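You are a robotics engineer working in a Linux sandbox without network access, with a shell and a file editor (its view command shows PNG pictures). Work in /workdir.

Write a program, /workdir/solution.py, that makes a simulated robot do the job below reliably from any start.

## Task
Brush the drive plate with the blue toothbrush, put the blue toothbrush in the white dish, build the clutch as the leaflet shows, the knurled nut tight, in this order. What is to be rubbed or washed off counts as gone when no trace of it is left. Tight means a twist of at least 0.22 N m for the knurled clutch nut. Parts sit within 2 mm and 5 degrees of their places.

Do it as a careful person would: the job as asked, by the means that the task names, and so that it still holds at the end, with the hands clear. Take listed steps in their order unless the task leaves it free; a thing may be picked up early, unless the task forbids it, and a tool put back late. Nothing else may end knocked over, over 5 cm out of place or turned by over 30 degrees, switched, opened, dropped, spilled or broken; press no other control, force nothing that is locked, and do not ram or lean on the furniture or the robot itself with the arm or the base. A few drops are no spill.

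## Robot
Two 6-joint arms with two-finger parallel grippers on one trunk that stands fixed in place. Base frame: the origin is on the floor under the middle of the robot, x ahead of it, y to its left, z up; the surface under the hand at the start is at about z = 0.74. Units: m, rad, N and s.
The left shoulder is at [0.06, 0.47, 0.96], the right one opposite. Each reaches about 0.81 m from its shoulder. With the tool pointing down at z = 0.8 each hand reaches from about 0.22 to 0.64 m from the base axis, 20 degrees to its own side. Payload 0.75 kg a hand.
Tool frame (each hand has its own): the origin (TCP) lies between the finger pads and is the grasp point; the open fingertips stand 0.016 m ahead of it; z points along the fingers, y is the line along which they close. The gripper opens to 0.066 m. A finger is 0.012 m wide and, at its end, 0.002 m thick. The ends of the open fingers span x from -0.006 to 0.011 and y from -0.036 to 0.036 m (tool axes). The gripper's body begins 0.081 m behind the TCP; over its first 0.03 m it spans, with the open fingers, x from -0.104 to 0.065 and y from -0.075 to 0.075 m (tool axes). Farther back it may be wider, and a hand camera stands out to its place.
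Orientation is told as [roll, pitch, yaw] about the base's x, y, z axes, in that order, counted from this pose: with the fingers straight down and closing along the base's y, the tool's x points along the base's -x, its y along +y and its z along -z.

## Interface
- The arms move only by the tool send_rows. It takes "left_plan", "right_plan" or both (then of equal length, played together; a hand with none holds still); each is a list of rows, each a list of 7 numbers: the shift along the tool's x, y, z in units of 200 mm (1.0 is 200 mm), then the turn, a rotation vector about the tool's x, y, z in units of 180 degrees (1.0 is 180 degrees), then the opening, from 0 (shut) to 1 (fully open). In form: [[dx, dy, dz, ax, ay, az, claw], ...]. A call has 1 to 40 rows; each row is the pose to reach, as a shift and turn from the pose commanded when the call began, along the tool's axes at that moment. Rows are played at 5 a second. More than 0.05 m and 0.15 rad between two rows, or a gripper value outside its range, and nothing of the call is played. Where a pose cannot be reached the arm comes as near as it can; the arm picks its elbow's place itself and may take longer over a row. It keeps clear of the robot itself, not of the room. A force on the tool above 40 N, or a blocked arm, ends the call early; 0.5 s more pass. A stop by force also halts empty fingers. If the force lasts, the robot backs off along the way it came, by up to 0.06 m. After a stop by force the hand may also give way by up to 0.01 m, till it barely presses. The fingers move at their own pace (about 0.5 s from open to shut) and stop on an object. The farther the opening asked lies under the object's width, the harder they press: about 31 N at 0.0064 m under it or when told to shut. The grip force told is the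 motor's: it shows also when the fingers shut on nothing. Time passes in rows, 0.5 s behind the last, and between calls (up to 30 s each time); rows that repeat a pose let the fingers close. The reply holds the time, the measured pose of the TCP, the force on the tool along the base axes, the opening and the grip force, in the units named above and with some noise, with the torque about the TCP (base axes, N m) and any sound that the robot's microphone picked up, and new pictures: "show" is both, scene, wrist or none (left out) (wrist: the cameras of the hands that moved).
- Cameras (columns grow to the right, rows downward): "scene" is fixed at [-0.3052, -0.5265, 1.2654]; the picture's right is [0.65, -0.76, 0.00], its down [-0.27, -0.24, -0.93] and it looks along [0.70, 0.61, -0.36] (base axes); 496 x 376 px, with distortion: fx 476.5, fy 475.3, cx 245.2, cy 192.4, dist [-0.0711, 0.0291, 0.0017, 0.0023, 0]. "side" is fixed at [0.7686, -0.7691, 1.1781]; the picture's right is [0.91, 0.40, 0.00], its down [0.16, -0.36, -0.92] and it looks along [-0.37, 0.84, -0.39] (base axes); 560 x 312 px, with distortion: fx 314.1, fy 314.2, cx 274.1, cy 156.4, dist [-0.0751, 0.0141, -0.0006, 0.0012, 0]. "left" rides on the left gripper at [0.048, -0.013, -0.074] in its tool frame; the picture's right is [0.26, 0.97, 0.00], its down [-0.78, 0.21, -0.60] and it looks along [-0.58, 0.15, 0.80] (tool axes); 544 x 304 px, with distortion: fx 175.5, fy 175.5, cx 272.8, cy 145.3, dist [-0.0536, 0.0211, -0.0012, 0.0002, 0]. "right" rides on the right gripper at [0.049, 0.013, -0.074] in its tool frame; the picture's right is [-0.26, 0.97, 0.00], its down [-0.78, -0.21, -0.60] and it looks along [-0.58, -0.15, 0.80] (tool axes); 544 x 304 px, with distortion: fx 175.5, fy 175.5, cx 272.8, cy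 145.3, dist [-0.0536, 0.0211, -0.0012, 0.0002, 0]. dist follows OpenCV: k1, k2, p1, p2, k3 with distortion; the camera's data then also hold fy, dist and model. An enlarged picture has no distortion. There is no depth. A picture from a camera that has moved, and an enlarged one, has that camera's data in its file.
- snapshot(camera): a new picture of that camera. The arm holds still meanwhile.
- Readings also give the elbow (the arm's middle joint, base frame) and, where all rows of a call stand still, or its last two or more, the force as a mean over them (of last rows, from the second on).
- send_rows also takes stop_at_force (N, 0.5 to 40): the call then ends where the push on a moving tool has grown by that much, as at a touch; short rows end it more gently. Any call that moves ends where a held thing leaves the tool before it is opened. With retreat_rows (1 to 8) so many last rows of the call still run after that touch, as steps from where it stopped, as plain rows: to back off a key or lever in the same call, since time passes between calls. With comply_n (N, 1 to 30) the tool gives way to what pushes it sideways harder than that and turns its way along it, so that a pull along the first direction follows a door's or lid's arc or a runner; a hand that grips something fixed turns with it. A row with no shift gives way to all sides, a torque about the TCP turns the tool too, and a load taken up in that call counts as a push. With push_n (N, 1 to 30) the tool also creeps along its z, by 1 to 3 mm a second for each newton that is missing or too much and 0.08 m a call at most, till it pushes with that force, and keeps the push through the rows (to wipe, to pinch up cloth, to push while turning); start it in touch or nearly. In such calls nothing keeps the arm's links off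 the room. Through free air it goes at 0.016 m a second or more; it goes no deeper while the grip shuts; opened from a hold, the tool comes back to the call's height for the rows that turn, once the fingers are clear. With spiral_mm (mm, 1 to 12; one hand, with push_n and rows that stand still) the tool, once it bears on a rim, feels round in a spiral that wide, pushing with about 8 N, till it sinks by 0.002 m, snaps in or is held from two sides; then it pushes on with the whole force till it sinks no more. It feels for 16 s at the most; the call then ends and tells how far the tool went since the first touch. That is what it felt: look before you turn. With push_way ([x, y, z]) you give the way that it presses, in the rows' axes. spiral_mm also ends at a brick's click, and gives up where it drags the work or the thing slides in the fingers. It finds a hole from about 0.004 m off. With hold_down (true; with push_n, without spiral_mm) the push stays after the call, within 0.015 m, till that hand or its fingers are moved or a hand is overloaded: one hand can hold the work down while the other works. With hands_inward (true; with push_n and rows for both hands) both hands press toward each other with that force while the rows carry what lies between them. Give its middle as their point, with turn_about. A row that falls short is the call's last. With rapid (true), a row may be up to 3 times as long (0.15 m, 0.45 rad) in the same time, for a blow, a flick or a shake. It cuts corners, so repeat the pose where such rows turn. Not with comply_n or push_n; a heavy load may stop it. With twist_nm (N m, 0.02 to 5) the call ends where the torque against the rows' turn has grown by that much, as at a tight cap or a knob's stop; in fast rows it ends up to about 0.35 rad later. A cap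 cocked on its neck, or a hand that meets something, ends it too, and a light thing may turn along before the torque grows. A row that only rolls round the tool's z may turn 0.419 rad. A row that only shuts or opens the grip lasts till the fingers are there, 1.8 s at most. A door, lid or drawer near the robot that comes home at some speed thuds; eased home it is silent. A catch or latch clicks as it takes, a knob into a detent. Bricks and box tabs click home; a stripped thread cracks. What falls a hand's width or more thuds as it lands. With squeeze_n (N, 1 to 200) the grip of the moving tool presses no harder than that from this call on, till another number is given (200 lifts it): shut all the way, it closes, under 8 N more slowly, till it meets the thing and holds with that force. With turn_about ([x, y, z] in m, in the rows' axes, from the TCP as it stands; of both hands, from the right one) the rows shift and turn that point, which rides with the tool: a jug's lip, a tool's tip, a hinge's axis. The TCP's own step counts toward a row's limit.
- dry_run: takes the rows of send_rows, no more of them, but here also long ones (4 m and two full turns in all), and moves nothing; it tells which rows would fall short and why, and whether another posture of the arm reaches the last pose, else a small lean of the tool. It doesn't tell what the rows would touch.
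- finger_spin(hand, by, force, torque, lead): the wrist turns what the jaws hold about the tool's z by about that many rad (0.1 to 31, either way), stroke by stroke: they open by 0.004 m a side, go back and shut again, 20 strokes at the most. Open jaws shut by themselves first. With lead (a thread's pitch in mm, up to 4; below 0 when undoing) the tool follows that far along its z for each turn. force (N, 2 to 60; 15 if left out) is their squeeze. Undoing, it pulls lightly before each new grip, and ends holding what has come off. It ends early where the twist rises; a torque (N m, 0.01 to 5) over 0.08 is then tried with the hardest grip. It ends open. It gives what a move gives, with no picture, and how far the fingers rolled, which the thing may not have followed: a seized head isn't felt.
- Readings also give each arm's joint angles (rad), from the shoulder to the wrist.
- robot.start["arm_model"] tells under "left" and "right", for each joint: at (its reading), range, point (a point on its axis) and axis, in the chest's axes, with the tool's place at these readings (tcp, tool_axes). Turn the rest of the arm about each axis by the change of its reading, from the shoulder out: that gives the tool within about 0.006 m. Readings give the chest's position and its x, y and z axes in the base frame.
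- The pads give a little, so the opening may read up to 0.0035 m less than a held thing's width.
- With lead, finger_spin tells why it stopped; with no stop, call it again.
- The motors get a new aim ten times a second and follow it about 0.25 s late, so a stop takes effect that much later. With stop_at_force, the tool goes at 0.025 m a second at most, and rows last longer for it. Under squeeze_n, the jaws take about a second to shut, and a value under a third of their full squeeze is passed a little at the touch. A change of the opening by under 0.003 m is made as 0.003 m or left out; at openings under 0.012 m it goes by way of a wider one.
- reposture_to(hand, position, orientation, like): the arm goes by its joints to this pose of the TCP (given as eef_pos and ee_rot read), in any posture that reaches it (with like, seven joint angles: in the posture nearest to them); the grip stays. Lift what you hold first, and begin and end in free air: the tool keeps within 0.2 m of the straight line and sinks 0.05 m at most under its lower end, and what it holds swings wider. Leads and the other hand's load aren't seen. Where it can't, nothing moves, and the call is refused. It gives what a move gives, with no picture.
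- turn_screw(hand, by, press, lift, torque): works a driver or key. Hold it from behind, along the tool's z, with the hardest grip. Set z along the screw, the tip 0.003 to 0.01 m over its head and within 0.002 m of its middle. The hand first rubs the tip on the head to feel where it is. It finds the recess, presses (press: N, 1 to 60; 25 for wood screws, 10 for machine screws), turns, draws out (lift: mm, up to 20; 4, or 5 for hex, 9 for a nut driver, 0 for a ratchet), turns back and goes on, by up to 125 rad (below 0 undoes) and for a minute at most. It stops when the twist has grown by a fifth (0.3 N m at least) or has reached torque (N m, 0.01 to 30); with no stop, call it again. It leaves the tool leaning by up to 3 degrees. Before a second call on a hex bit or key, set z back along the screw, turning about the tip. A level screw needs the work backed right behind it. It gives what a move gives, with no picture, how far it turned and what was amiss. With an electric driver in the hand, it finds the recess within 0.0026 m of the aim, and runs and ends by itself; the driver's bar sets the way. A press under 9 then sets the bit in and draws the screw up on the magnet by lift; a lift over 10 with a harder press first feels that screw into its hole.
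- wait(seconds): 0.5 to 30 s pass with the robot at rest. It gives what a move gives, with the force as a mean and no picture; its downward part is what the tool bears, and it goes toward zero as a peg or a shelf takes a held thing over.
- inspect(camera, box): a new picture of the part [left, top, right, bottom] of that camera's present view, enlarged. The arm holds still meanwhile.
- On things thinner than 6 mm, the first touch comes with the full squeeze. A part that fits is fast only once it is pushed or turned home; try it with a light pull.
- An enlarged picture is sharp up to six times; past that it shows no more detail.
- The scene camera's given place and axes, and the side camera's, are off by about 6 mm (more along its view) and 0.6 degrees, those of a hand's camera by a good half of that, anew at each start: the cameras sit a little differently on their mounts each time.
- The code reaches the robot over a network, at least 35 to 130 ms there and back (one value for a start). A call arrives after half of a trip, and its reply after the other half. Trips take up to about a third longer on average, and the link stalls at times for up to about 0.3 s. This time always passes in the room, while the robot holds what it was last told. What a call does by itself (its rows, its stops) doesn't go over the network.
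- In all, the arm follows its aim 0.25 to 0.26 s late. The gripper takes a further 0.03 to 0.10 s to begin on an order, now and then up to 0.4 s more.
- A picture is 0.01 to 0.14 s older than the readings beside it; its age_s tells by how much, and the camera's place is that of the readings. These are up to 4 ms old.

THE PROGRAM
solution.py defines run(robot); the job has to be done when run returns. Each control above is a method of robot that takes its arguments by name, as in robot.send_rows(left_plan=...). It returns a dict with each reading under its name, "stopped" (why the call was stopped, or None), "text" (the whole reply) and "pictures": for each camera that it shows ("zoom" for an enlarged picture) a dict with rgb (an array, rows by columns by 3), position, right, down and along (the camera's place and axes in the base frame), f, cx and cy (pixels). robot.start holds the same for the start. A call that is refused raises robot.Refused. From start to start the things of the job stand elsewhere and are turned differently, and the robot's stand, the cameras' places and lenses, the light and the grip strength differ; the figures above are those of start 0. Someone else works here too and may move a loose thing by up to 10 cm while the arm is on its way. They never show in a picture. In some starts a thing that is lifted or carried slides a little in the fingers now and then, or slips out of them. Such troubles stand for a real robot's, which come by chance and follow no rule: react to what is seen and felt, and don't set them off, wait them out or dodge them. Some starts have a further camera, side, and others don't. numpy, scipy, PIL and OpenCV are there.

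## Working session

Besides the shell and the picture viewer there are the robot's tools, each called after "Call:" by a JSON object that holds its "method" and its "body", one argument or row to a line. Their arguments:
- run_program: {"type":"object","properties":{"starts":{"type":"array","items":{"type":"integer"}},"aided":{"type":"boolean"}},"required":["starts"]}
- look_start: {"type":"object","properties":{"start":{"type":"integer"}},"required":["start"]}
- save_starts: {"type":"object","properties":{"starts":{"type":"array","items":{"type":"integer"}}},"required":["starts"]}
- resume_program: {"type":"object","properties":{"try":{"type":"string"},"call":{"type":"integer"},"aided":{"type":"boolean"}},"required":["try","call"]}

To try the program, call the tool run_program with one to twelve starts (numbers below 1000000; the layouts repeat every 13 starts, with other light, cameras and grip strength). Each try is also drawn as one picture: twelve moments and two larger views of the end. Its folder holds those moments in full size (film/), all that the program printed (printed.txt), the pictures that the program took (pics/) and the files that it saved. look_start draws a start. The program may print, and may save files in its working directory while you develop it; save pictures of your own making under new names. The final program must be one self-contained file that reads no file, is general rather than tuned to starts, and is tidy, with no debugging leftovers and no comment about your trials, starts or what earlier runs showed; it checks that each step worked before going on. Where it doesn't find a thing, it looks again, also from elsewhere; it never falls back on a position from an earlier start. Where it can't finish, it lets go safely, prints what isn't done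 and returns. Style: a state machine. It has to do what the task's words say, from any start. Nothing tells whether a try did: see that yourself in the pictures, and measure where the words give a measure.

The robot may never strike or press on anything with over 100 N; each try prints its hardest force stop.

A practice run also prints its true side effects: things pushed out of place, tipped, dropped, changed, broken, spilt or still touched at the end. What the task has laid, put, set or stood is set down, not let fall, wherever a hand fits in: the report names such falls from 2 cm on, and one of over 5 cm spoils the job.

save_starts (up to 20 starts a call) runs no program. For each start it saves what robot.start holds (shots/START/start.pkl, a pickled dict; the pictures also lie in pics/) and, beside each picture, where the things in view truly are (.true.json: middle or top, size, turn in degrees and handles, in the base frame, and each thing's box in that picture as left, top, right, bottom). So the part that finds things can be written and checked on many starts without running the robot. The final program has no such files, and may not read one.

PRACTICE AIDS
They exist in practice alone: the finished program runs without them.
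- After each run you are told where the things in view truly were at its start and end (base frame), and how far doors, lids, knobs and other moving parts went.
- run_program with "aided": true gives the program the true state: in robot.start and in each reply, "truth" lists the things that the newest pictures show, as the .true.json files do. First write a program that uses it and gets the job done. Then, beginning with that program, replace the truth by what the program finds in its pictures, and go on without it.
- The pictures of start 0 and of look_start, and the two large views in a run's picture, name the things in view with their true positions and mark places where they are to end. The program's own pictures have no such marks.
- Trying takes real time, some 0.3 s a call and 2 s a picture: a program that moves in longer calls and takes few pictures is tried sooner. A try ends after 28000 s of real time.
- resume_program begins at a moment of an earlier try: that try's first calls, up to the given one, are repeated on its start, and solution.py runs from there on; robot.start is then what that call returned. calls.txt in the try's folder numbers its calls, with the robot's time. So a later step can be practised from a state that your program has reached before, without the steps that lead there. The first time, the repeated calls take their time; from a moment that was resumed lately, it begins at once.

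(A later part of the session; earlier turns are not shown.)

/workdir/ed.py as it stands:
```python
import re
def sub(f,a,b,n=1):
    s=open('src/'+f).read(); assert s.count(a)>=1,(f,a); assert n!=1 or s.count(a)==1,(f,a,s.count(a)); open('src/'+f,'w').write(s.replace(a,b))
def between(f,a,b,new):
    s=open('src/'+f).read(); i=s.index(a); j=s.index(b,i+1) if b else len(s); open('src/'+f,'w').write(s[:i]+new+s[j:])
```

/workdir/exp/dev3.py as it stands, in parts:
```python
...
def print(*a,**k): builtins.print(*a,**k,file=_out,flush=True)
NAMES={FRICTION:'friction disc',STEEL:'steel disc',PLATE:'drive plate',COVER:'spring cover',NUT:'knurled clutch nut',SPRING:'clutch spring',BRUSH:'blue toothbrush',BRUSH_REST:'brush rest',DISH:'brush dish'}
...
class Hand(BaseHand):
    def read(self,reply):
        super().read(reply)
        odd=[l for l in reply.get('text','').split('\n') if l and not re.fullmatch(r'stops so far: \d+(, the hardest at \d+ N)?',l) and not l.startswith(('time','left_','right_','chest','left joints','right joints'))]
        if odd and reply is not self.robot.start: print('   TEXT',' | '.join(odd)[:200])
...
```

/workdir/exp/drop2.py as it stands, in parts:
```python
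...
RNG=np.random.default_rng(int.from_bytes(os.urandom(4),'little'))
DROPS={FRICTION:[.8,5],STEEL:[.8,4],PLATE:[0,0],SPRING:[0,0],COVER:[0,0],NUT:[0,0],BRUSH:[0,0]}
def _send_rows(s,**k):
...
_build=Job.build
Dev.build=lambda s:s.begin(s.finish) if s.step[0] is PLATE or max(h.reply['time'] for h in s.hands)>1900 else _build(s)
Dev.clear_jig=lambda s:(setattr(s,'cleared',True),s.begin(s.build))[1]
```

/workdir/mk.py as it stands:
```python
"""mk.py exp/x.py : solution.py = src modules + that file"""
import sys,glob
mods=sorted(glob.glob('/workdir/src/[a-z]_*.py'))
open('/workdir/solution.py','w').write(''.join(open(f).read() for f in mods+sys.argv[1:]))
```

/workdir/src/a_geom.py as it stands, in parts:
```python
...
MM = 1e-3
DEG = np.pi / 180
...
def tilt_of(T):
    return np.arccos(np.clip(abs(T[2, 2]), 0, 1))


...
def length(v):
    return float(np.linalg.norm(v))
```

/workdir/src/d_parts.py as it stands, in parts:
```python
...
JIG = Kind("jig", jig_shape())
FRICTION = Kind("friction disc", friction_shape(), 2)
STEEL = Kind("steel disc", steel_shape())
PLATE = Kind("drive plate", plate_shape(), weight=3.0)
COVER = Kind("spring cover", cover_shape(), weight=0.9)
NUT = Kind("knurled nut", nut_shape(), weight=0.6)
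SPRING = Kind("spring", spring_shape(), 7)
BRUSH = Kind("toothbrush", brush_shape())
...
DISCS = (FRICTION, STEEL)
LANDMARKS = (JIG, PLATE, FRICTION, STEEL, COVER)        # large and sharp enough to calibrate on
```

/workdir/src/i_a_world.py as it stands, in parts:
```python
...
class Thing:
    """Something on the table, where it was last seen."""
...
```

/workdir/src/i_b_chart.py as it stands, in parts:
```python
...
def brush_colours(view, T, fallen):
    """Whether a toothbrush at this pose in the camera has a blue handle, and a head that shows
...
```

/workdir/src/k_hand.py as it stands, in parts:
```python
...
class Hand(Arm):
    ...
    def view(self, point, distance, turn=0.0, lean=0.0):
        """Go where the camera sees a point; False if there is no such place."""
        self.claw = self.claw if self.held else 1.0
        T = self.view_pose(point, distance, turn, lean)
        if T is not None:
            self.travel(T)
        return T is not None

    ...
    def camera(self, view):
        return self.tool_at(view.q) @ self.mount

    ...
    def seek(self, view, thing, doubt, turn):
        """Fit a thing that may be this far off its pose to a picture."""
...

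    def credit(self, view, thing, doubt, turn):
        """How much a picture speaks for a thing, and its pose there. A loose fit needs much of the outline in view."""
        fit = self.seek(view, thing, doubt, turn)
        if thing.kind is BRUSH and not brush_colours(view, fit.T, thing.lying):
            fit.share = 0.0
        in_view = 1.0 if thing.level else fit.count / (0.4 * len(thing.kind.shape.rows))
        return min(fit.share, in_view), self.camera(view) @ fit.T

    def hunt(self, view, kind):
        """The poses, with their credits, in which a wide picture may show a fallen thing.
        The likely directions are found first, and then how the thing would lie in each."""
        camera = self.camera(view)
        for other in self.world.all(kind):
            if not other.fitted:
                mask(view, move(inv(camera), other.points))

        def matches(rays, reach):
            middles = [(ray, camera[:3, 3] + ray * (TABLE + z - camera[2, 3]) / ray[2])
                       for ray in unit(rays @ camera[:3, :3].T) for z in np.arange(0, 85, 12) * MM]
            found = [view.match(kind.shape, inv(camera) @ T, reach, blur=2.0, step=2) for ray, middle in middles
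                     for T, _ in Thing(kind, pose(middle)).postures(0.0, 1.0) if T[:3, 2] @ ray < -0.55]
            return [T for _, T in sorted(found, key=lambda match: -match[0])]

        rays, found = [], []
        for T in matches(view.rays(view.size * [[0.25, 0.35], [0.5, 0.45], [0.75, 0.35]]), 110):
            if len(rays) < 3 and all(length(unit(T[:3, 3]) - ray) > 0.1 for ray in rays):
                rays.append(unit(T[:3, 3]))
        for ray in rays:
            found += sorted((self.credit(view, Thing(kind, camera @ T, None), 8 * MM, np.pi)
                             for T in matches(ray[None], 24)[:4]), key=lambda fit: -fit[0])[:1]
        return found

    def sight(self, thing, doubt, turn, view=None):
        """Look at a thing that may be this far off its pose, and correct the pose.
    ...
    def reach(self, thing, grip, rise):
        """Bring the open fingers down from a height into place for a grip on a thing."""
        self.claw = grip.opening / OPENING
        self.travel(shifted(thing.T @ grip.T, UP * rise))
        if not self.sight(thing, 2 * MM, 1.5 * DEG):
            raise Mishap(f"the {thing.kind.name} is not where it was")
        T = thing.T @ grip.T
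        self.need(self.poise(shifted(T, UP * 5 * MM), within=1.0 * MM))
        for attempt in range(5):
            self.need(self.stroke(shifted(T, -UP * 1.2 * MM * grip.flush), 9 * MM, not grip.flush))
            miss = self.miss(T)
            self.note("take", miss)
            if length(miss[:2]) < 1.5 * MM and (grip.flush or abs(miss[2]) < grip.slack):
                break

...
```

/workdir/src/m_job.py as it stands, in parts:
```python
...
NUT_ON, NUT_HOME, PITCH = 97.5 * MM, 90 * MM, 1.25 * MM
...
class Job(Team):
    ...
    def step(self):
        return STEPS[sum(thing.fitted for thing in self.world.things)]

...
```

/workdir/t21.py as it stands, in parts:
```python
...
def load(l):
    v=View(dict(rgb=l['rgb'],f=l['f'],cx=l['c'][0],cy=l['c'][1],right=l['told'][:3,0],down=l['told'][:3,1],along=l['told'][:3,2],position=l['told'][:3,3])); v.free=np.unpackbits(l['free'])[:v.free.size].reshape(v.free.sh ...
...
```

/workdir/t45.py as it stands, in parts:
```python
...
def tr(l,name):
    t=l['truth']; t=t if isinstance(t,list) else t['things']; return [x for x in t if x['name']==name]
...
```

Call:
{"method": "run_program", "body": {
  "starts": [98,91,93,79],
  "aided": true
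}}

```text
start 98: the program ran to its end; ended at 1073 s after 386 calls; force stops 0; side effects: none; picture: runs/043_start98/film.png
truly, at the start (base frame, m): blue toothbrush middle [0.438, -0.199, 0.755], turned -2.0 degrees; drive plate middle [0.358, -0.05, 0.757], turned 122.0 degrees; brush dish top [0.439, -0.312, 0.744], turned -78.0 degrees; friction disc middle [0.583, 0.262, 0.756], turned -92.0 degrees; steel disc middle [0.556, -0.103, 0.755], turned -84.0 degrees; friction disc middle [0.551, 0.5, 0.756], turned -71.0 degrees; clutch spring middle [0.662, 0.23, 0.751], turned -114.0 degrees; clutch spring middle [0.533, 0.373, 0.751], turned 74.0 degrees; clutch spring middle [0.373, 0.439, 0.751], turned -143.0 degrees; clutch spring middle [0.435, 0.417, 0.751], turned 108.0 degrees; clutch spring middle [0.684, 0.355, 0.751], turned -84.0 degrees; clutch spring middle [0.352, 0.5, 0.751], turned 101.0 degrees; clutch spring middle [0.403, 0.455, 0.751], turned 3.0 degrees; spring cover middle [0.432, 0.319, 0.746], turned -56.0 degrees; knurled clutch nut middle [0.636, 0.151, 0.747], turned -5.0 degrees; brush rest middle [0.416, -0.198, 0.748], turned -2.0 degrees
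truly, at the end (base frame, m): blue toothbrush middle [0.438, -0.199, 0.755], turned -2.0 degrees; drive plate middle [0.358, -0.05, 0.757], turned 122.0 degrees; brush dish top [0.439, -0.312, 0.744], turned -78.0 degrees; friction disc middle [0.52, 0.121, 0.788], turned -44.0 degrees; steel disc middle [0.52, 0.121, 0.791], turned -150.0 degrees; friction disc middle [0.52, 0.121, 0.793], turned -90.0 degrees; clutch spring middle [0.662, 0.23, 0.751], turned -114.0 degrees; clutch spring middle [0.533, 0.373, 0.751], turned 74.0 degrees; clutch spring middle [0.373, 0.439, 0.751], turned -143.0 degrees; clutch spring middle [0.435, 0.417, 0.751], turned 108.0 degrees; clutch spring middle [0.684, 0.355, 0.751], turned -84.0 degrees; clutch spring middle [0.352, 0.5, 0.751], turned 101.0 degrees; clutch spring middle [0.403, 0.455, 0.751], turned 3.0 degrees; spring cover middle [0.432, 0.319, 0.746], turned -56.0 degrees; knurled clutch nut middle [0.636, 0.151, 0.747], turned -5.0 degrees; wooden rest middle [0.551, 0.5, 0.747], turned -71.0 degrees

start 91: the program ran to its end; ended at 1025 s after 337 calls; force stops 0; side effects: none; picture: runs/043_start91/film.png
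truly, at the start (base frame, m): blue toothbrush middle [0.425, -0.091, 0.755], turned -1.0 degrees; drive plate middle [0.376, 0.01, 0.757], turned 92.0 degrees; brush dish top [0.516, -0.233, 0.744], turned -61.0 degrees; friction disc middle [0.624, 0.383, 0.756], turned -93.0 degrees; steel disc middle [0.602, 0.032, 0.755], turned -97.0 degrees; friction disc middle [0.5, 0.594, 0.756], turned -87.0 degrees; clutch spring middle [0.588, 0.644, 0.751], turned 51.0 degrees; clutch spring middle [0.304, 0.544, 0.751], turned 44.0 degrees; clutch spring middle [0.342, 0.492, 0.751], turned 169.0 degrees; clutch spring middle [0.517, 0.097, 0.751], turned 39.0 degrees; clutch spring middle [0.529, 0.368, 0.751], turned -132.0 degrees; clutch spring middle [0.641, 0.242, 0.751], turned 62.0 degrees; clutch spring middle [0.585, 0.112, 0.751], turned -40.0 degrees; spring cover middle [0.434, 0.395, 0.746], turned 138.0 degrees; knurled clutch nut middle [0.382, 0.213, 0.747], turned 6.0 degrees; brush rest middle [0.404, -0.091, 0.748], turned 0.0 degrees
truly, at the end (base frame, m): blue toothbrush middle [0.425, -0.091, 0.755], turned -1.0 degrees; drive plate middle [0.376, 0.01, 0.757], turned 92.0 degrees; brush dish top [0.516, -0.233, 0.744], turned -61.0 degrees; friction disc middle [0.519, 0.22, 0.788], turned -178.0 degrees; steel disc middle [0.579, 0.141, 0.748], turned -73.0 degrees; friction disc middle [0.5, 0.594, 0.756], turned -87.0 degrees; clutch spring middle [0.588, 0.644, 0.751], turned 51.0 degrees; clutch spring middle [0.304, 0.544, 0.751], turned 44.0 degrees; clutch spring middle [0.342, 0.492, 0.751], turned 169.0 degrees; clutch spring middle [0.517, 0.097, 0.751], turned 39.0 degrees; clutch spring middle [0.529, 0.368, 0.751], turned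 -132.0 degrees; clutch spring middle [0.657, 0.247, 0.746], turned 106.0 degrees; clutch spring middle [0.62, 0.028, 0.746], turned -36.0 degrees; spring cover middle [0.434, 0.395, 0.746], turned 138.0 degrees; knurled clutch nut middle [0.382, 0.213, 0.747], turned 6.0 degrees; wooden rest middle [0.586, 0.008, 0.747], turned -124.0 degrees

start 93: the program ran to its end; ended at 902 s after 303 calls; force stops 0; side effects: none; picture: runs/043_start93/film.png
truly, at the start (base frame, m): blue toothbrush middle [0.462, -0.114, 0.755], turned -8.0 degrees; drive plate middle [0.371, 0.003, 0.757], turned -89.0 degrees; brush dish top [0.495, -0.28, 0.744], turned -87.0 degrees; friction disc middle [0.54, 0.347, 0.756], turned -101.0 degrees; steel disc middle [0.545, -0.008, 0.755], turned -91.0 degrees; friction disc middle [0.557, 0.535, 0.756], turned -97.0 degrees; clutch spring middle [0.316, 0.532, 0.751], turned 36.0 degrees; clutch spring middle [0.382, 0.439, 0.751], turned 0.0 degrees; clutch spring middle [0.549, 0.113, 0.751], turned -105.0 degrees; clutch spring middle [0.286, 0.372, 0.751], turned -103.0 degrees; clutch spring middle [0.434, 0.36, 0.751], turned 1.0 degrees; clutch spring middle [0.38, 0.307, 0.751], turned -161.0 degrees; clutch spring middle [0.36, 0.647, 0.751], turned -68.0 degrees; spring cover middle [0.283, 0.278, 0.746], turned -120.0 degrees; knurled clutch nut middle [0.275, 0.128, 0.747], turned 34.0 degrees; brush rest middle [0.441, -0.111, 0.748], turned -8.0 degrees
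truly, at the end (base frame, m): blue toothbrush middle [0.462, -0.114, 0.755], turned -8.0 degrees; drive plate middle [0.371, 0.003, 0.757], turned -89.0 degrees; brush dish top [0.495, -0.28, 0.744], turned -87.0 degrees; friction disc middle [0.47, 0.17, 0.793], turned -180.0 degrees; steel disc middle [0.47, 0.169, 0.791], turned -151.0 degrees; friction disc middle [0.47, 0.169, 0.788], turned 135.0 degrees; clutch spring middle [0.316, 0.532, 0.751], turned 36.0 degrees; clutch spring middle [0.382, 0.439, 0.751], turned 0.0 degrees; clutch spring middle [0.555, 0.135, 0.751], turned -79.0 degrees; clutch spring middle [0.286, 0.372, 0.751], turned -103.0 degrees; clutch spring middle [0.434, 0.36, 0.751], turned 1.0 degrees; clutch spring middle [0.38, 0.307, 0.751], turned -161.0 degrees; clutch spring middle [0.36, 0.647, 0.751], turned -68.0 degrees; spring cover middle [0.283, 0.278, 0.746], turned -120.0 degrees; knurled clutch nut middle [0.275, 0.128, 0.747], turned 34.0 degrees; wooden rest middle [0.557, 0.535, 0.747], turned -97.0 degrees

start 79: the program ran to its end; ended at 1007 s after 353 calls; force stops 0; side effects: none; picture: runs/043_start79/film.png
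truly, at the start (base frame, m): blue toothbrush middle [0.496, -0.243, 0.755], turned 8.0 degrees; drive plate middle [0.462, -0.095, 0.757], turned 88.0 degrees; brush dish top [0.587, -0.353, 0.744], turned -98.0 degrees; friction disc middle [0.712, 0.212, 0.756], turned -92.0 degrees; steel disc middle [0.697, -0.146, 0.755], turned -104.0 degrees; friction disc middle [0.658, 0.428, 0.756], turned -95.0 degrees; clutch spring middle [0.639, 0.319, 0.751], turned 85.0 degrees; clutch spring middle [0.52, 0.155, 0.751], turned 108.0 degrees; clutch spring middle [0.475, 0.054, 0.751], turned -147.0 degrees; clutch spring middle [0.593, -0.034, 0.751], turned -94.0 degrees; clutch spring middle [0.451, 0.093, 0.751], turned 21.0 degrees; clutch spring middle [0.409, 0.363, 0.751], turned -124.0 degrees; clutch spring middle [0.529, 0.0, 0.751], turned -37.0 degrees; spring cover middle [0.546, 0.243, 0.746], turned -2.0 degrees; knurled clutch nut middle [0.453, 0.307, 0.747], turned -17.0 degrees; brush rest middle [0.475, -0.246, 0.748], turned 8.0 degrees
truly, at the end (base frame, m): blue toothbrush middle [0.496, -0.243, 0.755], turned 8.0 degrees; drive plate middle [0.462, -0.095, 0.757], turned 88.0 degrees; brush dish top [0.587, -0.353, 0.744], turned -98.0 degrees; friction disc middle [0.62, 0.07, 0.788], turned -45.0 degrees; steel disc middle [0.62, 0.07, 0.791], turned -29.0 degrees; friction disc middle [0.62, 0.07, 0.793], turned 136.0 degrees; clutch spring middle [0.639, 0.319, 0.751], turned 85.0 degrees; clutch spring middle [0.52, 0.155, 0.751], turned 108.0 degrees; clutch spring middle [0.47, 0.054, 0.751], turned -143.0 degrees; clutch spring middle [0.593, -0.034, 0.751], turned -94.0 degrees; clutch spring middle [0.451, 0.093, 0.751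], turned 21.0 degrees; clutch spring middle [0.409, 0.363, 0.751], turned -124.0 degrees; clutch spring middle [0.514, -0.037, 0.746], turned -92.0 degrees; spring cover middle [0.544, 0.245, 0.746], turned -3.0 degrees; knurled clutch nut middle [0.453, 0.307, 0.747], turned -17.0 degrees; brush rest middle [0.475, -0.246, 0.748], turned 8.0 degrees
```

```bash
cd /workdir; for s in 98 93 79; do echo "--- $s"; grep -E 'DROP|Trouble|search|coax|sight (fri|ste).*t[1-9][0-9]$|grip ' runs/043_start$s/out.txt | cut -c1-150; done
```

```text
--- 98
  cost 0.3  grip left t10 h  23 s0.543 w24 
  DROP friction disc [ 34.  62. 123.] w0.0
Trouble: the friction disc slipped out of the hand.
== search t=283 cpu 50 
  cost 0.3  grip left t10 h -24 s0.497 w24 
Trouble: the fingers missed the friction disc.
  43 sight friction disc 0.91 210 [-24.    3.   -5.8   8.1  -3.5 -19.2]  T(537,245,10) d[-4  3  0] y-71/-27 t10
  cost 0.6  grip left t18 h  40 s0.461 w24 
  44 sight friction disc 0.96 153 [0.  0.7 0.1 1.6 1.3 0.4]  T(537,245,10) d[-4  3  0] y-71/-26 t10
  DROP friction disc [ 20.  77. 118.] w0.0
Trouble: the friction disc slipped out of the hand.
  46 sight friction disc 0.00 69 [-40.2  26.4   4.8   0.8   6.1 -23. ]  T(552,262,11) d[-22 -15  41] y-58/-72 t11
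  47 sight friction disc 0.38 83 [-34.9  25.5  -2.6  -1.9  14.2 -18.7]  T(552,262,11) d[-19 -20  34] y-58/-68 t11
  48 sight friction disc 0.00 90 [ 28.2 -62.   21.6  -8.7   2.8   0.6]  T(552,262,11) d[ -43 -124   58] y-58/-48 t11
== search t=383 cpu 82 
  50 sight friction disc 0.81 224 [  2.8   0.9  -4.6   4.5  -4.3 -14.6]  T(552,262,11) d[-3  3  0] y-58/-15 t11
  cost 0.4  grip left t10 h -34 s0.477 w24 
  51 sight friction disc 0.42 85 [ 1.1 -2.1 -7.1  2.4 -0.8 -0.7]  T(552,262,11) d[-3  2 -5] y-58/-16 t11
Trouble: the friction disc is not where it was.
  52 sight friction disc 0.89 239 [ 0.3 -1.3 -2.2  8.3 -4.8  2. ]  T(552,262,11) d[-4  2  0] y-58/-14 t11
  cost 0.4  grip left t12 h -39 s0.514 w24 
  53 sight friction disc 0.89 135 [ 0.1 -0.6  0.9  0.8  0.2  0.1]  T(552,262,11) d[-4  2  1] y-58/-14 t11
  DROP friction disc [  8.  21. 127.] w0.0
Trouble: the friction disc slipped out of the hand.
== search t=459 cpu 112 
  cost 1.0  grip left t 6 h 105 s0.485 w24 
  DROP friction disc [ 21.  34. 128.] w0.0
Trouble: the friction disc slipped out of the hand.
  62 sight friction disc 0.00 62 [  8.9 -40.7 -10.8 -14.9   4.4  33.7]  T(544,215,25) d[-37 -88  68] y-51/-25 t26
  63 sight friction disc 0.00 48 [ 11.9 -42.5 -10.3  -4.7 -10.   22.8]  T(544,215,25) d[-37 -91  68] y-51/-35 t26
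  64 sight friction disc 0.00 70 [ -0.8 -37.8 -10.4  -8.9  11.   -2.8]  T(544,215,25) d[-39 -78  68] y-51/-62 t26
== search t=536 cpu 142 
  66 sight friction disc 0.99 252 [-0.1 -1.2  1.3 -0.6  0.3 -0.1]  T(544,215,25) d[-5  3  0] y-51/-9 t26
  cost 0.5  grip left t20 h  68 s0.536 w24 
  67 sight friction disc 0.98 183 [-0.5  0.2  0.1  0.  -0.  -0.1]  T(544,215,25) d[-5  3  0] y-51/-9 t26
  DROP friction disc [21. 92. 67.] w0.0
Trouble: the friction disc slipped out of the hand.
  cost 0.3  grip left t10 h -23 s0.479 w24 
  grip right t35 h -33 s0.545 w23 
  cost 3.0  grip left t37 h  82 s0.557 w23 
  DROP steel disc [-60. -40. 121.] w0.0
Trouble: the steel disc slipped out of the hand.
  88 sight steel disc 0.33 82 [-20.2  -8.3 -14.2  -5.8  15.5  -6.2]  T(437,67,11) d[-4 14 30] y-79/-24 t11
  89 sight steel disc 1.00 241 [-17.7 -18.  -44.6   0.6 -10.7  -2.6]  T(437,67,11) d[-5  4  0] y-79/-19 t11
  cost 3.3  grip left t50 h  60 s0.508 w23 
  90 sight steel disc 0.94 258 [ 1.7  1.3  0.2  0.6 -1.   0.3]  T(437,67,11) d[-3  5  1] y-79/-19 t11
  DROP steel disc [ -2.  -2. 121.] w0.0
Trouble: the steel disc slipped out of the hand.
  grip left t 7 h -11 s0.585 w20 flush
Trouble: the steel disc does not sit in its place.
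  cost 21.0== coax_disc t=934 cpu 206 
  coax ('t40 h  38 s0.447', 'open 47')
  cost 0.3  grip left t10 h  20 s0.470 w24 
Trouble: the friction disc slipped out of the hand.
  108 sight friction disc 0.97 252 [-5.6 29.5 -1.2 13.2 -3.4  7.2]  T(559,458,14) d[-3  3  0] y-74/14 t15
  cost 0.3  grip left t13 h -33 s0.485 w24 
  109 sight friction disc 0.93 136 [-0.2 -0.8  0.2  0.1 -0.6  0.1]  T(559,458,14) d[-3  2  1] y-74/14 t15
--- 93
  cost 0.3  grip left t10 h -18 s0.478 w24 
  DROP friction disc [ 26.  39. 133.] w0.0
Trouble: the friction disc slipped out of the hand.
== search t=284 cpu 48 
  cost 0.8  grip left t 7 h-110 s0.444 w24 
  DROP friction disc [-10.  33. 132.] w0.0
Trouble: the friction disc slipped out of the hand.
== search t=366 cpu 85 
  cost 0.5  grip left t20 h  92 s0.468 w24 
  DROP friction disc [  1.  62. 118.] w0.0
Trouble: the friction disc slipped out of the hand.
== search t=453 cpu 120 
  cost 0.6  grip left t24 h  97 s0.478 w24 
  cost 3.3  grip left t40 h  42 s0.564 w23 
  DROP steel disc [ 49. -94.  66.] w0.0
Trouble: the steel disc slipped out of the hand.
  grip left t35 h -37 s0.555 w23 
  cost 0.3  grip left t10 h   7 s0.464 w24 
  DROP friction disc [ 42.  80. 115.] w0.0
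Trouble: the friction disc slipped out of the hand.
== search t=670 cpu 166 
  cost 0.4  grip left t11 h -50 s0.456 w24 
  DROP friction disc [ 41.  61. 119.] w0.0
Trouble: the friction disc slipped out of the hand.
  84 sight friction disc 0.31 80 [ 1.3 11.3 -4.6  3.9 10.1  9.1]  T(521,253,27) d[-15 -13  25] y-116/34 t29
  85 sight friction disc 0.35 91 [-1.1 10.9 -8.7 -3.8 13.4  9. ]  T(521,253,27) d[-17 -14  21] y-116/33 t29
  86 sight friction disc 0.00 65 [ 2.5 10.4 -5.8  9.2  8.8 14.2]  T(521,253,27) d[-13 -14  24] y-116/39 t29
== search t=741 cpu 194 
  88 sight friction disc 0.98 253 [-0.1  0.7 -0.5 -0.1 -0.1 -0.1]  T(521,253,27) d[-1 -1  0] y-116/-26 t29
  cost 0.4  grip left t22 h  50 s0.519 w24 
  89 sight friction disc 0.97 184 [-0.1 -0.3 -0.2 -0.1 -0.2 -0. ]  T(521,253,27) d[-2 -2  0] y-116/-26 t29
Trouble: the friction disc slipped out of the hand.
  90 sight friction disc 0.00 63 [ 18.2 -17.1  -2.9  -6.3  -2.9   6.5]  T(526,223,32) d[ 3  6 19] y-108/-19 t37
  91 sight friction disc 0.38 75 [  6.4 -36.3 -10.1 -18.7   3.6  -9.7]  T(526,223,32) d[-16  -6  12] y-108/-36 t37
  92 sight friction disc 0.37 85 [  3.3 -29.4  -6.3 -13.3   4.1  16.8]  T(526,223,32) d[-16   2  16] y-108/-9 t37
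== search t=813 cpu 229 
  94 sight friction disc 0.99 251 [ 0.9  0.6 -1.   0.2 -0.1  0.2]  T(526,223,32) d[-1 -1  0] y-108/-27 t37
  cost 0.4  grip left t28 h  50 s0.526 w24 
  95 sight friction disc 0.96 185 [-0.9  0.1 -0.6 -0.1 -0.3 -0.1]  T(526,223,32) d[-2  0  0] y-108/-27 t37
--- 79
  cost 3.0  grip left t40 h  16 s0.564 w24 
  DROP friction disc [ 34.  43. 125.] w0.0
Trouble: the friction disc slipped out of the hand.
== search t=277 cpu 51 
  cost 3.7  grip left t35 h -66 s0.556 w24 
  DROP friction disc [  9.  55. 132.] w0.0
Trouble: the friction disc slipped out of the hand.
  44 sight friction disc 0.00 84 [-31.4 -35.7   4.2   2.4   7.6  17.8]  T(656,158,26) d[-43 -80  35] y-30/41 t27
  45 sight friction disc 0.00 60 [-35.2 -40.2  13.2  -6.2   9.5  25.8]  T(656,158,26) d[-45 -85  44] y-30/49 t27
  46 sight friction disc 0.00 55 [-33.3 -19.8  18.4  -4.2   7.5  -0.8]  T(656,158,26) d[-51 -66  49] y-30/22 t27
== search t=352 cpu 84 
  48 sight friction disc 0.99 252 [-2.1 -2.3 -1.3  0.   0.5 -0.1]  T(656,158,26) d[ 0  0 -1] y-30/12 t27
  cost 2.0  grip left t27 h  43 s0.551 w24 
  49 sight friction disc 0.92 161 [-0.2 -0.7 -0.1 -0.2  0.2 -0.3]  T(656,158,26) d[ 0 -1  0] y-30/12 t27
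  grip right t50 h -38 s0.575 w23 
  DROP steel disc [   4. -158.   46.] w0.0
Trouble: the steel disc slipped out of the hand.
  61 sight steel disc 0.92 287 [ 14.2 -17.8  -5.4  -4.7  -8.7   0.6]  T(644,-103,10) d[-2  0  0] y-104/17 t10
  63 sight steel disc 0.90 277 [ 0.1  0.  -0.3 -0.  -0.1 -0. ]  T(644,-103,10) d[-2  0  0] y-104/16 t10
  grip right t45 h -44 s0.566 w23 
  64 sight steel disc 0.96 211 [-0.1  0.5 -0.  -0.3  0.  -0.2]  T(644,-103,10) d[-3  0  0] y-104/16 t10
  DROP steel disc [-177. -110.   58.] w0.0
Trouble: the steel disc slipped out of the hand.
  66 sight steel disc 0.94 285 [ -4.6  -8.7 -16.8   6.5  21.2  -4.9]  T(453,-43,19) d[-1  0 -1] y-13/107 t22
  grip left t57 h -49 s0.513 w23 
  67 sight steel disc 0.91 221 [ 1.   2.4 -0.6  0.7 -0.2 -0.2]  T(453,-43,19) d[-4  0 -1] y-13/107 t22
  DROP steel disc [-85. -61.  74.] w0.0
Trouble: the steel disc slipped out of the hand.
  69 sight steel disc 0.91 243 [ 3.1 20.9 -6.5 -6.   9.3 -2.8]  T(516,-2,10) d[-1 -1  0] y3/122 t11
  grip left t45 h  46 s0.528 w20 
  70 sight steel disc 0.95 176 [-0.7  0.8  1.  -0.1  0.1 -0.1]  T(516,-2,10) d[-1 -2  1] y3/122 t11
  DROP steel disc [-55. -35. 119.] w0.0
Trouble: the steel disc slipped out of the hand.
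  72 sight steel disc 0.00 122 [ 15.6 -64.2   1.5  -4.6  -4.6 -21.2]  T(524,34,10) d[93 38 47] y-25/91 t10
  73 sight steel disc 1.00 180 [ 15.4  37.2 -47.2  -7.5   5.9 -16.9]  T(524,34,10) d[-1 -1 -1] y-25/95 t10
  grip left t48 h  46 s0.508 w23 
  74 sight steel disc 0.92 178 [-1.   1.   1.3 -0.7  0.3 -0.5]  T(524,34,10) d[-2 -2  0] y-25/95 t10
  cost 3.8  grip left t35 h -43 s0.491 w24 
  DROP friction disc [ 14.  25. 135.] w0.0
Trouble: the friction disc slipped out of the hand.
== search t=821 cpu 170 
  grip left t35 h -39 s0.542 w24 
Trouble: the friction disc is not where it was.
  grip left t40 h  46 s0.542 w24 flush
  DROP friction disc [ 16.  33. 132.] w0.0
Trouble: the friction disc slipped out of the hand.
== search t=907 cpu 203 
  grip left t60 h -55 s0.567 w24 
```

```bash
cd /workdir && awk '/clear_jig|survey/{f=1} f' runs/043_start91/out.txt | grep -vE '^  (take|closed|disc) ' | cut -c1-170 | tail -100
```

```text
Trouble: the fingers missed the steel disc.
== recover t=872 cpu 233 
== take_part t=874 cpu 233 steel disc
  87 sight steel disc 0.94 301 [  5.   -3.1   4.7  -0.1   0.1 -10.2]  T(618,4,15) d[ 4  1 -1] y-29/-89 t0
  cost 6.7== shift t=877 cpu 235 
  shiftplan left steel disc c inf False cpu 0
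  shiftplan right steel disc c inf False cpu 0
  grip left t50 h -16 s0.572 w23 
  88 sight steel disc 0.93 255 [ 0.9 -1.4  0.3 -0.1 -0.1 -0.2]  T(618,4,15) d[ 3  0 -1] y-29/-89 t0
  89 hold steel disc 0.83 156 [ 0.3  0.   0.   0.3 -0.1 -0.3] w22.1 wide 0.83 T(617,5,45) d[ 3  0 -1] y-29/-90 t0
== fit_part t=904 cpu 236 steel disc
  place t50 h -91 s0.517
  DROP steel disc [ 50. -61. 112.] w0.0
Trouble: the steel disc slipped out of the hand.
== recover t=912 cpu 236 
== take_part t=914 cpu 236 steel disc
  90 sight steel disc 0.34 84 [ 17.2  -5.9   5.2   0.7 -17.4  23.7]  T(579,141,8) d[-20  10  51] y-73/-107 t8
  91 sight steel disc 0.32 66 [ 13.7  -4.9 -13.5   2.7 -14.2   1.9]  T(579,141,8) d[-17  12  32] y-73/-130 t8
  92 sight steel disc 0.30 74 [  7.3  -5.8 -15.6  -1.2  16.3  18.7]  T(579,141,8) d[-14  17  30] y-73/-113 t8
== search t=953 cpu 275 
  94 sight steel disc 0.89 233 [  5.1  -5.1   5.8   6.3   4.3 -12.4]  T(579,141,8) d[ 4  1 -1] y-73/-12 t8
  cost 28.8== shift t=975 cpu 277 
  shiftplan left steel disc c inf False cpu 0
  shiftplan right steel disc c inf False cpu 0
  grip left t25 h -44 s0.588 w20 flush
  95 sight steel disc 0.29 58 [ 1.8 -4.3 -1.   0.6  1.1  0.3]  T(579,141,8) d[ 6 -5 -8] y-73/-13 t8
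Trouble: the steel disc is not where it was.
== recover t=981 cpu 277 
== take_part t=983 cpu 277 steel disc
  96 sight steel disc 0.90 240 [-1.6  1.3  6.1  5.8  5.   0.6]  T(579,141,8) d[ 4  1 -1] y-73/-12 t8
  cost 30.7== shift t=986 cpu 279 
  shiftplan left steel disc c inf False cpu 0
  shiftplan right steel disc c inf False cpu 0
  grip left t25 h -43 s0.588 w20 flush
  97 sight steel disc 0.28 55 [ 1.8 -4.  -1.7  0.6  0.9 -0.1]  T(579,141,8) d[ 7 -5 -9] y-73/-13 t8
Trouble: the steel disc is not where it was.
== recover t=992 cpu 279 
== take_part t=994 cpu 279 steel disc
  98 sight steel disc 0.90 240 [-2.4  1.2  5.6  5.8  5.   0.2]  T(579,141,8) d[ 4  1 -2] y-73/-12 t8
  cost 32.9== shift t=997 cpu 281 
  shiftplan left steel disc c inf False cpu 0
  shiftplan right steel disc c inf False cpu 0
  grip left t25 h -43 s0.588 w20 flush
  99 sight steel disc 0.26 52 [ 1.7 -3.4 -1.5  0.8  1.1 -0.7]  T(579,141,8) d[ 6 -5 -9] y-73/-13 t8
Trouble: the steel disc is not where it was.
== recover t=1003 cpu 281 
== take_part t=1005 cpu 281 steel disc
  100 sight steel disc 0.88 239 [-1.6  1.6  6.   5.7  4.9  0.1]  T(579,141,8) d[ 4  0 -2] y-73/-12 t8
  cost 34.7== shift t=1008 cpu 283 
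  shiftplan left steel disc c inf False cpu 0
  shiftplan right steel disc c inf False cpu 0
  grip left t25 h -43 s0.588 w20 flush
  101 sight steel disc 0.34 70 [ 1.4 -3.4 -1.8  1.   1.  -1. ]  T(579,141,8) d[ 6 -5 -9] y-73/-14 t8
Trouble: the steel disc is not where it was.
== recover t=1014 cpu 283 
== take_part t=1016 cpu 283 steel disc
  102 sight steel disc 0.92 246 [-1.9  1.3  5.4  5.7  4.9  0.1]  T(579,141,8) d[ 4  0 -2] y-73/-12 t8
  cost 36.8== shift t=1019 cpu 285 
  shiftplan left steel disc c inf False cpu 0
  shiftplan right steel disc c inf False cpu 0
  grip left t25 h -43 s0.588 w20 flush
  103 sight steel disc 0.30 59 [ 1.7 -3.6 -1.2  0.8  1.6 -1.2]  T(579,141,8) d[ 7 -5 -9] y-73/-14 t8
Trouble: the steel disc is not where it was.
Traceback (most recent call last):
  File "solution.py", line 2192, in run
    state = state and state()
                      ~~~~~^^
  File "solution.py", line 2742, in g
    print('\n=='[name not in('rub','inspect_plate'):],name,'t=%.0f'%max(h.reply['time'] for h in s.hands),'cpu %.0f'%time.process_time(),s.step[0].name if name in('take_p
                                                                                                                                                                          
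  File "solution.py", line 2483, in take_part
    self.take(hand, part, grip)
    ~~~~~~~~~^^^^^^^^^^^^^^^^^^
  File "solution.py", line 2138, in take
    self.use(hand).take(thing, grip)
    ~~~~~~~~~~~~~~~~~~~^^^^^^^^^^^^^
  File "solution.py", line 2727, in take
    print('  grip',s.name,desc(s,thing.T@grip.T),'w%.0f'%(grip.width*1e3),'flush'*grip.flush); super().take(thing,grip)
                                                                                               ~~~~~~~~~~~~^^^^^^^^^^^^
  File "solution.py", line 1957, in take
    self.reach(thing, grip, thing.kind.height + 14 * MM)
    ~~~~~~~~~~^^^^^^^^^^^^^^^^^^^^^^^^^^^^^^^^^^^^^^^^^^
  File "solution.py", line 1945, in reach
    raise Mishap(f"the {thing.kind.name} is not where it was")
<run_path>.Mishap: the steel disc is not where it was

During handling of the above exception, another exception occurred:

Traceback (most recent call last):
  File "solution.py", line 2763, in run
    try: j.run()
         ~~~~~^^
  File "solution.py", line 2195, in run
    self.note(trouble)
    ~~~~~~~~~^^^^^^^^^
  File "solution.py", line 2732, in note
    if TROUBLES[-6:].count(TROUBLES[-1])>=(2 if 'to be found' in TROUBLES[-1] else 5) and 'slipped' not in TROUBLES[-1]: raise KeyboardInterrupt
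                                                                                                                         ^^^^^^^^^^^^^^^^^^^^^^^
KeyboardInterrupt
```

```bash
cd /workdir && cat > t49.py <<'E'
from t45 import *
import glob
rows=[]
for f in sorted(glob.glob('runs/04[0-3]*/log.pkl')+glob.glob('runs/03[4-9]*/log.pkl')):
    D=pickle.load(open(f,'rb'))['log']
    for i,l in enumerate(D):
        if l.get('by')!='recognise' or not l['tag'].startswith('sight') or l['share']<.5: continue
        kind={k.name:k for k in LANDMARKS}.get(l['tag'][6:])
        if kind is None or kind is JIG: continue
        T=l['cam']@l['Ts'][0]; ts=tr(l,NAMES[kind]); m=Thing(kind,T).middle
        if not ts: continue
        t=min(ts,key=lambda t:length(m-t['centre']))
        rows.append((kind.name,t.get('tilt',0),tilt_of(T)/DEG,(T[2,3]-l['prior'][2,3])*1e3,tilt_of(l['prior'])/DEG,l['share'],f[5:-8],i,l['hand']))
for k in(FRICTION,STEEL,COVER,PLATE):
    r=[x for x in rows if x[0]==k.name and x[1]<=0.5 and x[4]<.01]; a=np.array([x[2:4] for x in r])
    print(k.name,len(r),'tilt pct',np.percentile(a[:,0],[50,90,99,100]).round(1),'dz',np.percentile(a[:,1],[0,5,50,95,100]).round(1))
    for x in r:
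        if x[2]>2.2 or abs(x[3])>3: print('    ',x[6:],'%.1f %.1f s%.2f'%(x[2],x[3],x[5]))
print('tilted taken flat')
for x in rows:
    if x[1]>1 and x[4]<.01: print('  ',x[0],x[1],'%.1f dz %.1f s%.2f'%(x[2],x[3],x[5]),x[6:])
E
python3 t49.py; grep -B8 -A3 'fingers missed' runs/043_start91/out.txt | cut -c1-170
```

```text
friction disc 53 tilt pct [0.6 0.8 0.9 0.9] dz [-1.4 -1.  -0.3  0.8  1.1]
steel disc 39 tilt pct [0.2 0.3 0.4 0.4] dz [-1.4 -0.5 -0.2  0.5  4.7]
     ('043_start91', 87, 'left') 0.1 4.7 s0.94
spring cover 15 tilt pct [0.1 0.2 0.3 0.3] dz [-0.7 -0.5 -0.1  0.2  0.2]
drive plate 259 tilt pct [0.3 0.5 1.3 1.5] dz [-2.3 -0.6 -0.1  0.5  1.8]
tilted taken flat
   friction disc 9 9.1 dz 7.3 s0.84 ('042_start101', 37, 'left')
   friction disc 6 5.3 dz 6.1 s0.93 ('043_start79', 41, 'left')
   steel disc 10 9.9 dz -5.4 s0.92 ('043_start79', 61, 'right')
   steel disc 22 22.1 dz -16.8 s0.94 ('043_start79', 66, 'left')
   steel disc 11 11.1 dz -6.5 s0.91 ('043_start79', 69, 'left')
   steel disc 10 9.5 dz -47.2 s1.00 ('043_start79', 73, 'left')
   friction disc 170 8.8 dz 8.0 s0.88 ('043_start79', 88, 'left')
   friction disc 170 8.6 dz 5.8 s0.88 ('043_start79', 90, 'left')
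   friction disc 8 7.0 dz 6.8 s0.97 ('043_start91', 41, 'left')
   friction disc 8 6.8 dz 5.6 s0.96 ('043_start91', 52, 'left')
   steel disc 16 16.2 dz -1.7 s0.91 ('043_start91', 71, 'left')
   steel disc 10 9.2 dz 7.5 s0.93 ('043_start91', 78, 'left')
   steel disc 10 9.6 dz 7.0 s0.95 ('043_start91', 80, 'left')
   steel disc 8 7.6 dz 5.8 s0.89 ('043_start91', 94, 'left')
   steel disc 8 7.7 dz 6.1 s0.90 ('043_start91', 96, 'left')
   steel disc 8 7.7 dz 5.6 s0.90 ('043_start91', 98, 'left')
   steel disc 8 7.5 dz 6.0 s0.88 ('043_start91', 100, 'left')
   steel disc 8 7.5 dz 5.4 s0.92 ('043_start91', 102, 'left')
   friction disc 4 2.1 dz -1.3 s0.90 ('043_start98', 41, 'left')
   friction disc 10 8.8 dz -5.8 s0.91 ('043_start98', 43, 'left')
   friction disc 11 6.2 dz -4.6 s0.81 ('043_start98', 50, 'left')
   friction disc 11 9.6 dz -2.2 s0.89 ('043_start98', 52, 'left')
   friction disc 9 10.0 dz 8.8 s0.98 ('043_start98', 59, 'left')
   steel disc 11 10.7 dz -44.6 s1.00 ('043_start98', 89, 'left')
   steel disc 7 6.7 dz 4.8 s0.92 ('043_start98', 92, 'left')
   friction disc 15 13.6 dz -1.2 s0.97 ('043_start98', 108, 'left')
  grip left t44 h  39 s0.579 w23 flush
  81 sight steel disc 0.98 269 [-0.4 -0.8  0.7 -0.1 -0.1  0.1]  T(631,109,9) d[3 1 0] y93/-26 t10
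  take [4.6 3.7 3.5] [-4.   4.6  5.4] w33.8
  take [4.6 5.  2.9] [-3.9  4.9  4.9] w33.8
  take [4.7 2.6 3.4] [-2.6  4.   4.6] w33.8
  take [4.3 3.1 3.4] [-4.2  4.8  4.8] w33.8
  take [ 0.4 -0.5  2.5] [-0.9  1.4  3.5] w33.8
  closed [0.8 0.3 0.3] [-1.1  0.4  1.1] w0.0
Trouble: the fingers missed the steel disc.
== recover t=786 cpu 202 
== take_part t=787 cpu 202 steel disc
  82 sight steel disc 0.89 242 [ 11.8 -22.5  -4.6  -0.4  -0.5  -5.9]  T(631,83,10) d[ 4  1 -1] y88/-31 t10
  cost 26.5== shift t=791 cpu 215 
  shiftplan left steel disc c inf False cpu 0
  shiftplan right steel disc c inf False cpu 0
  grip left t44 h -26 s0.559 w23 flush
  83 sight steel disc 0.94 276 [-0.1 -1.2  0.2 -0.2  0.1 -0.2]  T(631,83,10) d[ 3  0 -1] y88/-32 t10
  take [ 0.8 -0.1  1. ] [-6.8  2.9  3.7] w34.1
  closed [ 2.7 -0.6  1.5] [ 1.6 -1.2  1. ] w0.0
Trouble: the fingers missed the steel disc.
== recover t=821 cpu 215 
== take_part t=822 cpu 215 steel disc
  84 sight steel disc 0.25 63 [ 23.  -44.2  -1.5 -10.8  -8.6 -23.1]  T(622,11,10) d[ 9 23  7] y-20/-53 t10
--
  grip left t51 h  -7 s0.572 w23 
  86 sight steel disc 0.83 234 [ 1.7 -1.9  0.6 -0.1 -0.1 -0.5]  T(622,11,10) d[ 3 -1 -1] y-20/-79 t10
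  take [ 1.2 -1.8  4. ] [-4.9  2.9  5.1] w33.8
  take [ 1.4 -1.9  4. ] [-5.1  2.4  4.9] w34.1
  take [ 0.6 -2.   4.1] [-5.6  3.5  4.7] w34.1
  take [ 2.1 -1.4  3.8] [-4.7  3.9  5.2] w33.8
  take [ 1.9 -1.9  3.9] [-5.3  2.8  3.7] w33.8
  closed [ 2.2 -1.6  2.3] [1.  0.8 2.3] w0.0
Trouble: the fingers missed the steel disc.
== recover t=872 cpu 233 
== take_part t=874 cpu 233 steel disc
  87 sight steel disc 0.94 301 [  5.   -3.1   4.7  -0.1   0.1 -10.2]  T(618,4,15) d[ 4  1 -1] y-29/-89 t0
```

```bash
cd /workdir && cat > e1.py <<'E'
from ed import *
between('k_hand.py','    def credit(self','    def hunt(self','''    def credit(self, view, thing, doubt, turn):
        """How much a picture speaks for a thing, and its pose there. A loose fit needs much of the outline in view."""
        fit = self.seek(view, thing, doubt, turn)
        T = self.camera(view) @ fit.T
        if (thing.kind is BRUSH and not brush_colours(view, fit.T, thing.lying)
                or thing.landmark and (tilt_of(T) > 2.5 * DEG or abs(T[2, 3] - thing.level) > 3.5 * MM)):
            return 0.0, T
        return min(fit.share, 1.0 if thing.level else fit.count / (0.4 * len(thing.kind.shape.rows))), T

''')
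sub('k_hand.py','''        if not self.sight(thing, 2 * MM, 1.5 * DEG):
            raise''','''        if not self.sight(thing, 2 * MM, 1.5 * DEG):
            thing.level = None if thing.kind in DISCS else thing.level
            raise''')
E
python3 e1.py; grep -n "\.rest\b" src/*.py
```

```text
src/i_a_world.py:12:        self.rest = None            # what it lies on, if not on the table
src/i_a_world.py:79:        if thing.rest:
src/i_a_world.py:80:            known = [rest for rest in self.all(thing.rest.kind) if length(rest.middle - thing.rest.middle) < 0.04]
src/i_a_world.py:81:            self.things += [] if known else [thing.rest]
src/i_a_world.py:82:            thing.rest = (known or [thing.rest])[0]
src/i_b_chart.py:125:                things[-1].rest = rest
src/k_hand.py:228:        if thing.rest and not thing.rest.known and thing.level:
src/k_hand.py:235:        rest, camera = disc.rest, self.camera(view)
src/k_hand.py:309:        thing.T, thing.spot, thing.rest, thing.level = self.tool @ inv(self.grasp), None, None, None
```

```bash
cd /workdir && python3 - <<'E'
s=open('exp/drop2.py').read()
s=s.replace("DROPS={FRICTION:[.8,5],STEEL:[.8,4],PLATE:[0,0],SPRING:[0,0],COVER:[0,0]","STEPS[4:]=[(COVER,59.6*MM),(NUT,NUT_ON)]\nDROPS={FRICTION:[.8,3],STEEL:[.85,3],PLATE:[0,0],SPRING:[0,0],COVER:[.9,2]").replace("s.step[0] is PLATE","s.step[0] is NUT")
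open('exp/drop2.py','w').write(s)
E
python3 mk.py exp/dev3.py exp/drop2.py && timeout 300 python3 mock.py 0
```

```text
0 time 416 calls 176 pics 64 Not done: brush the drive plate; put the toothbrush in the dish; build the clutch; tighten the nut.
```

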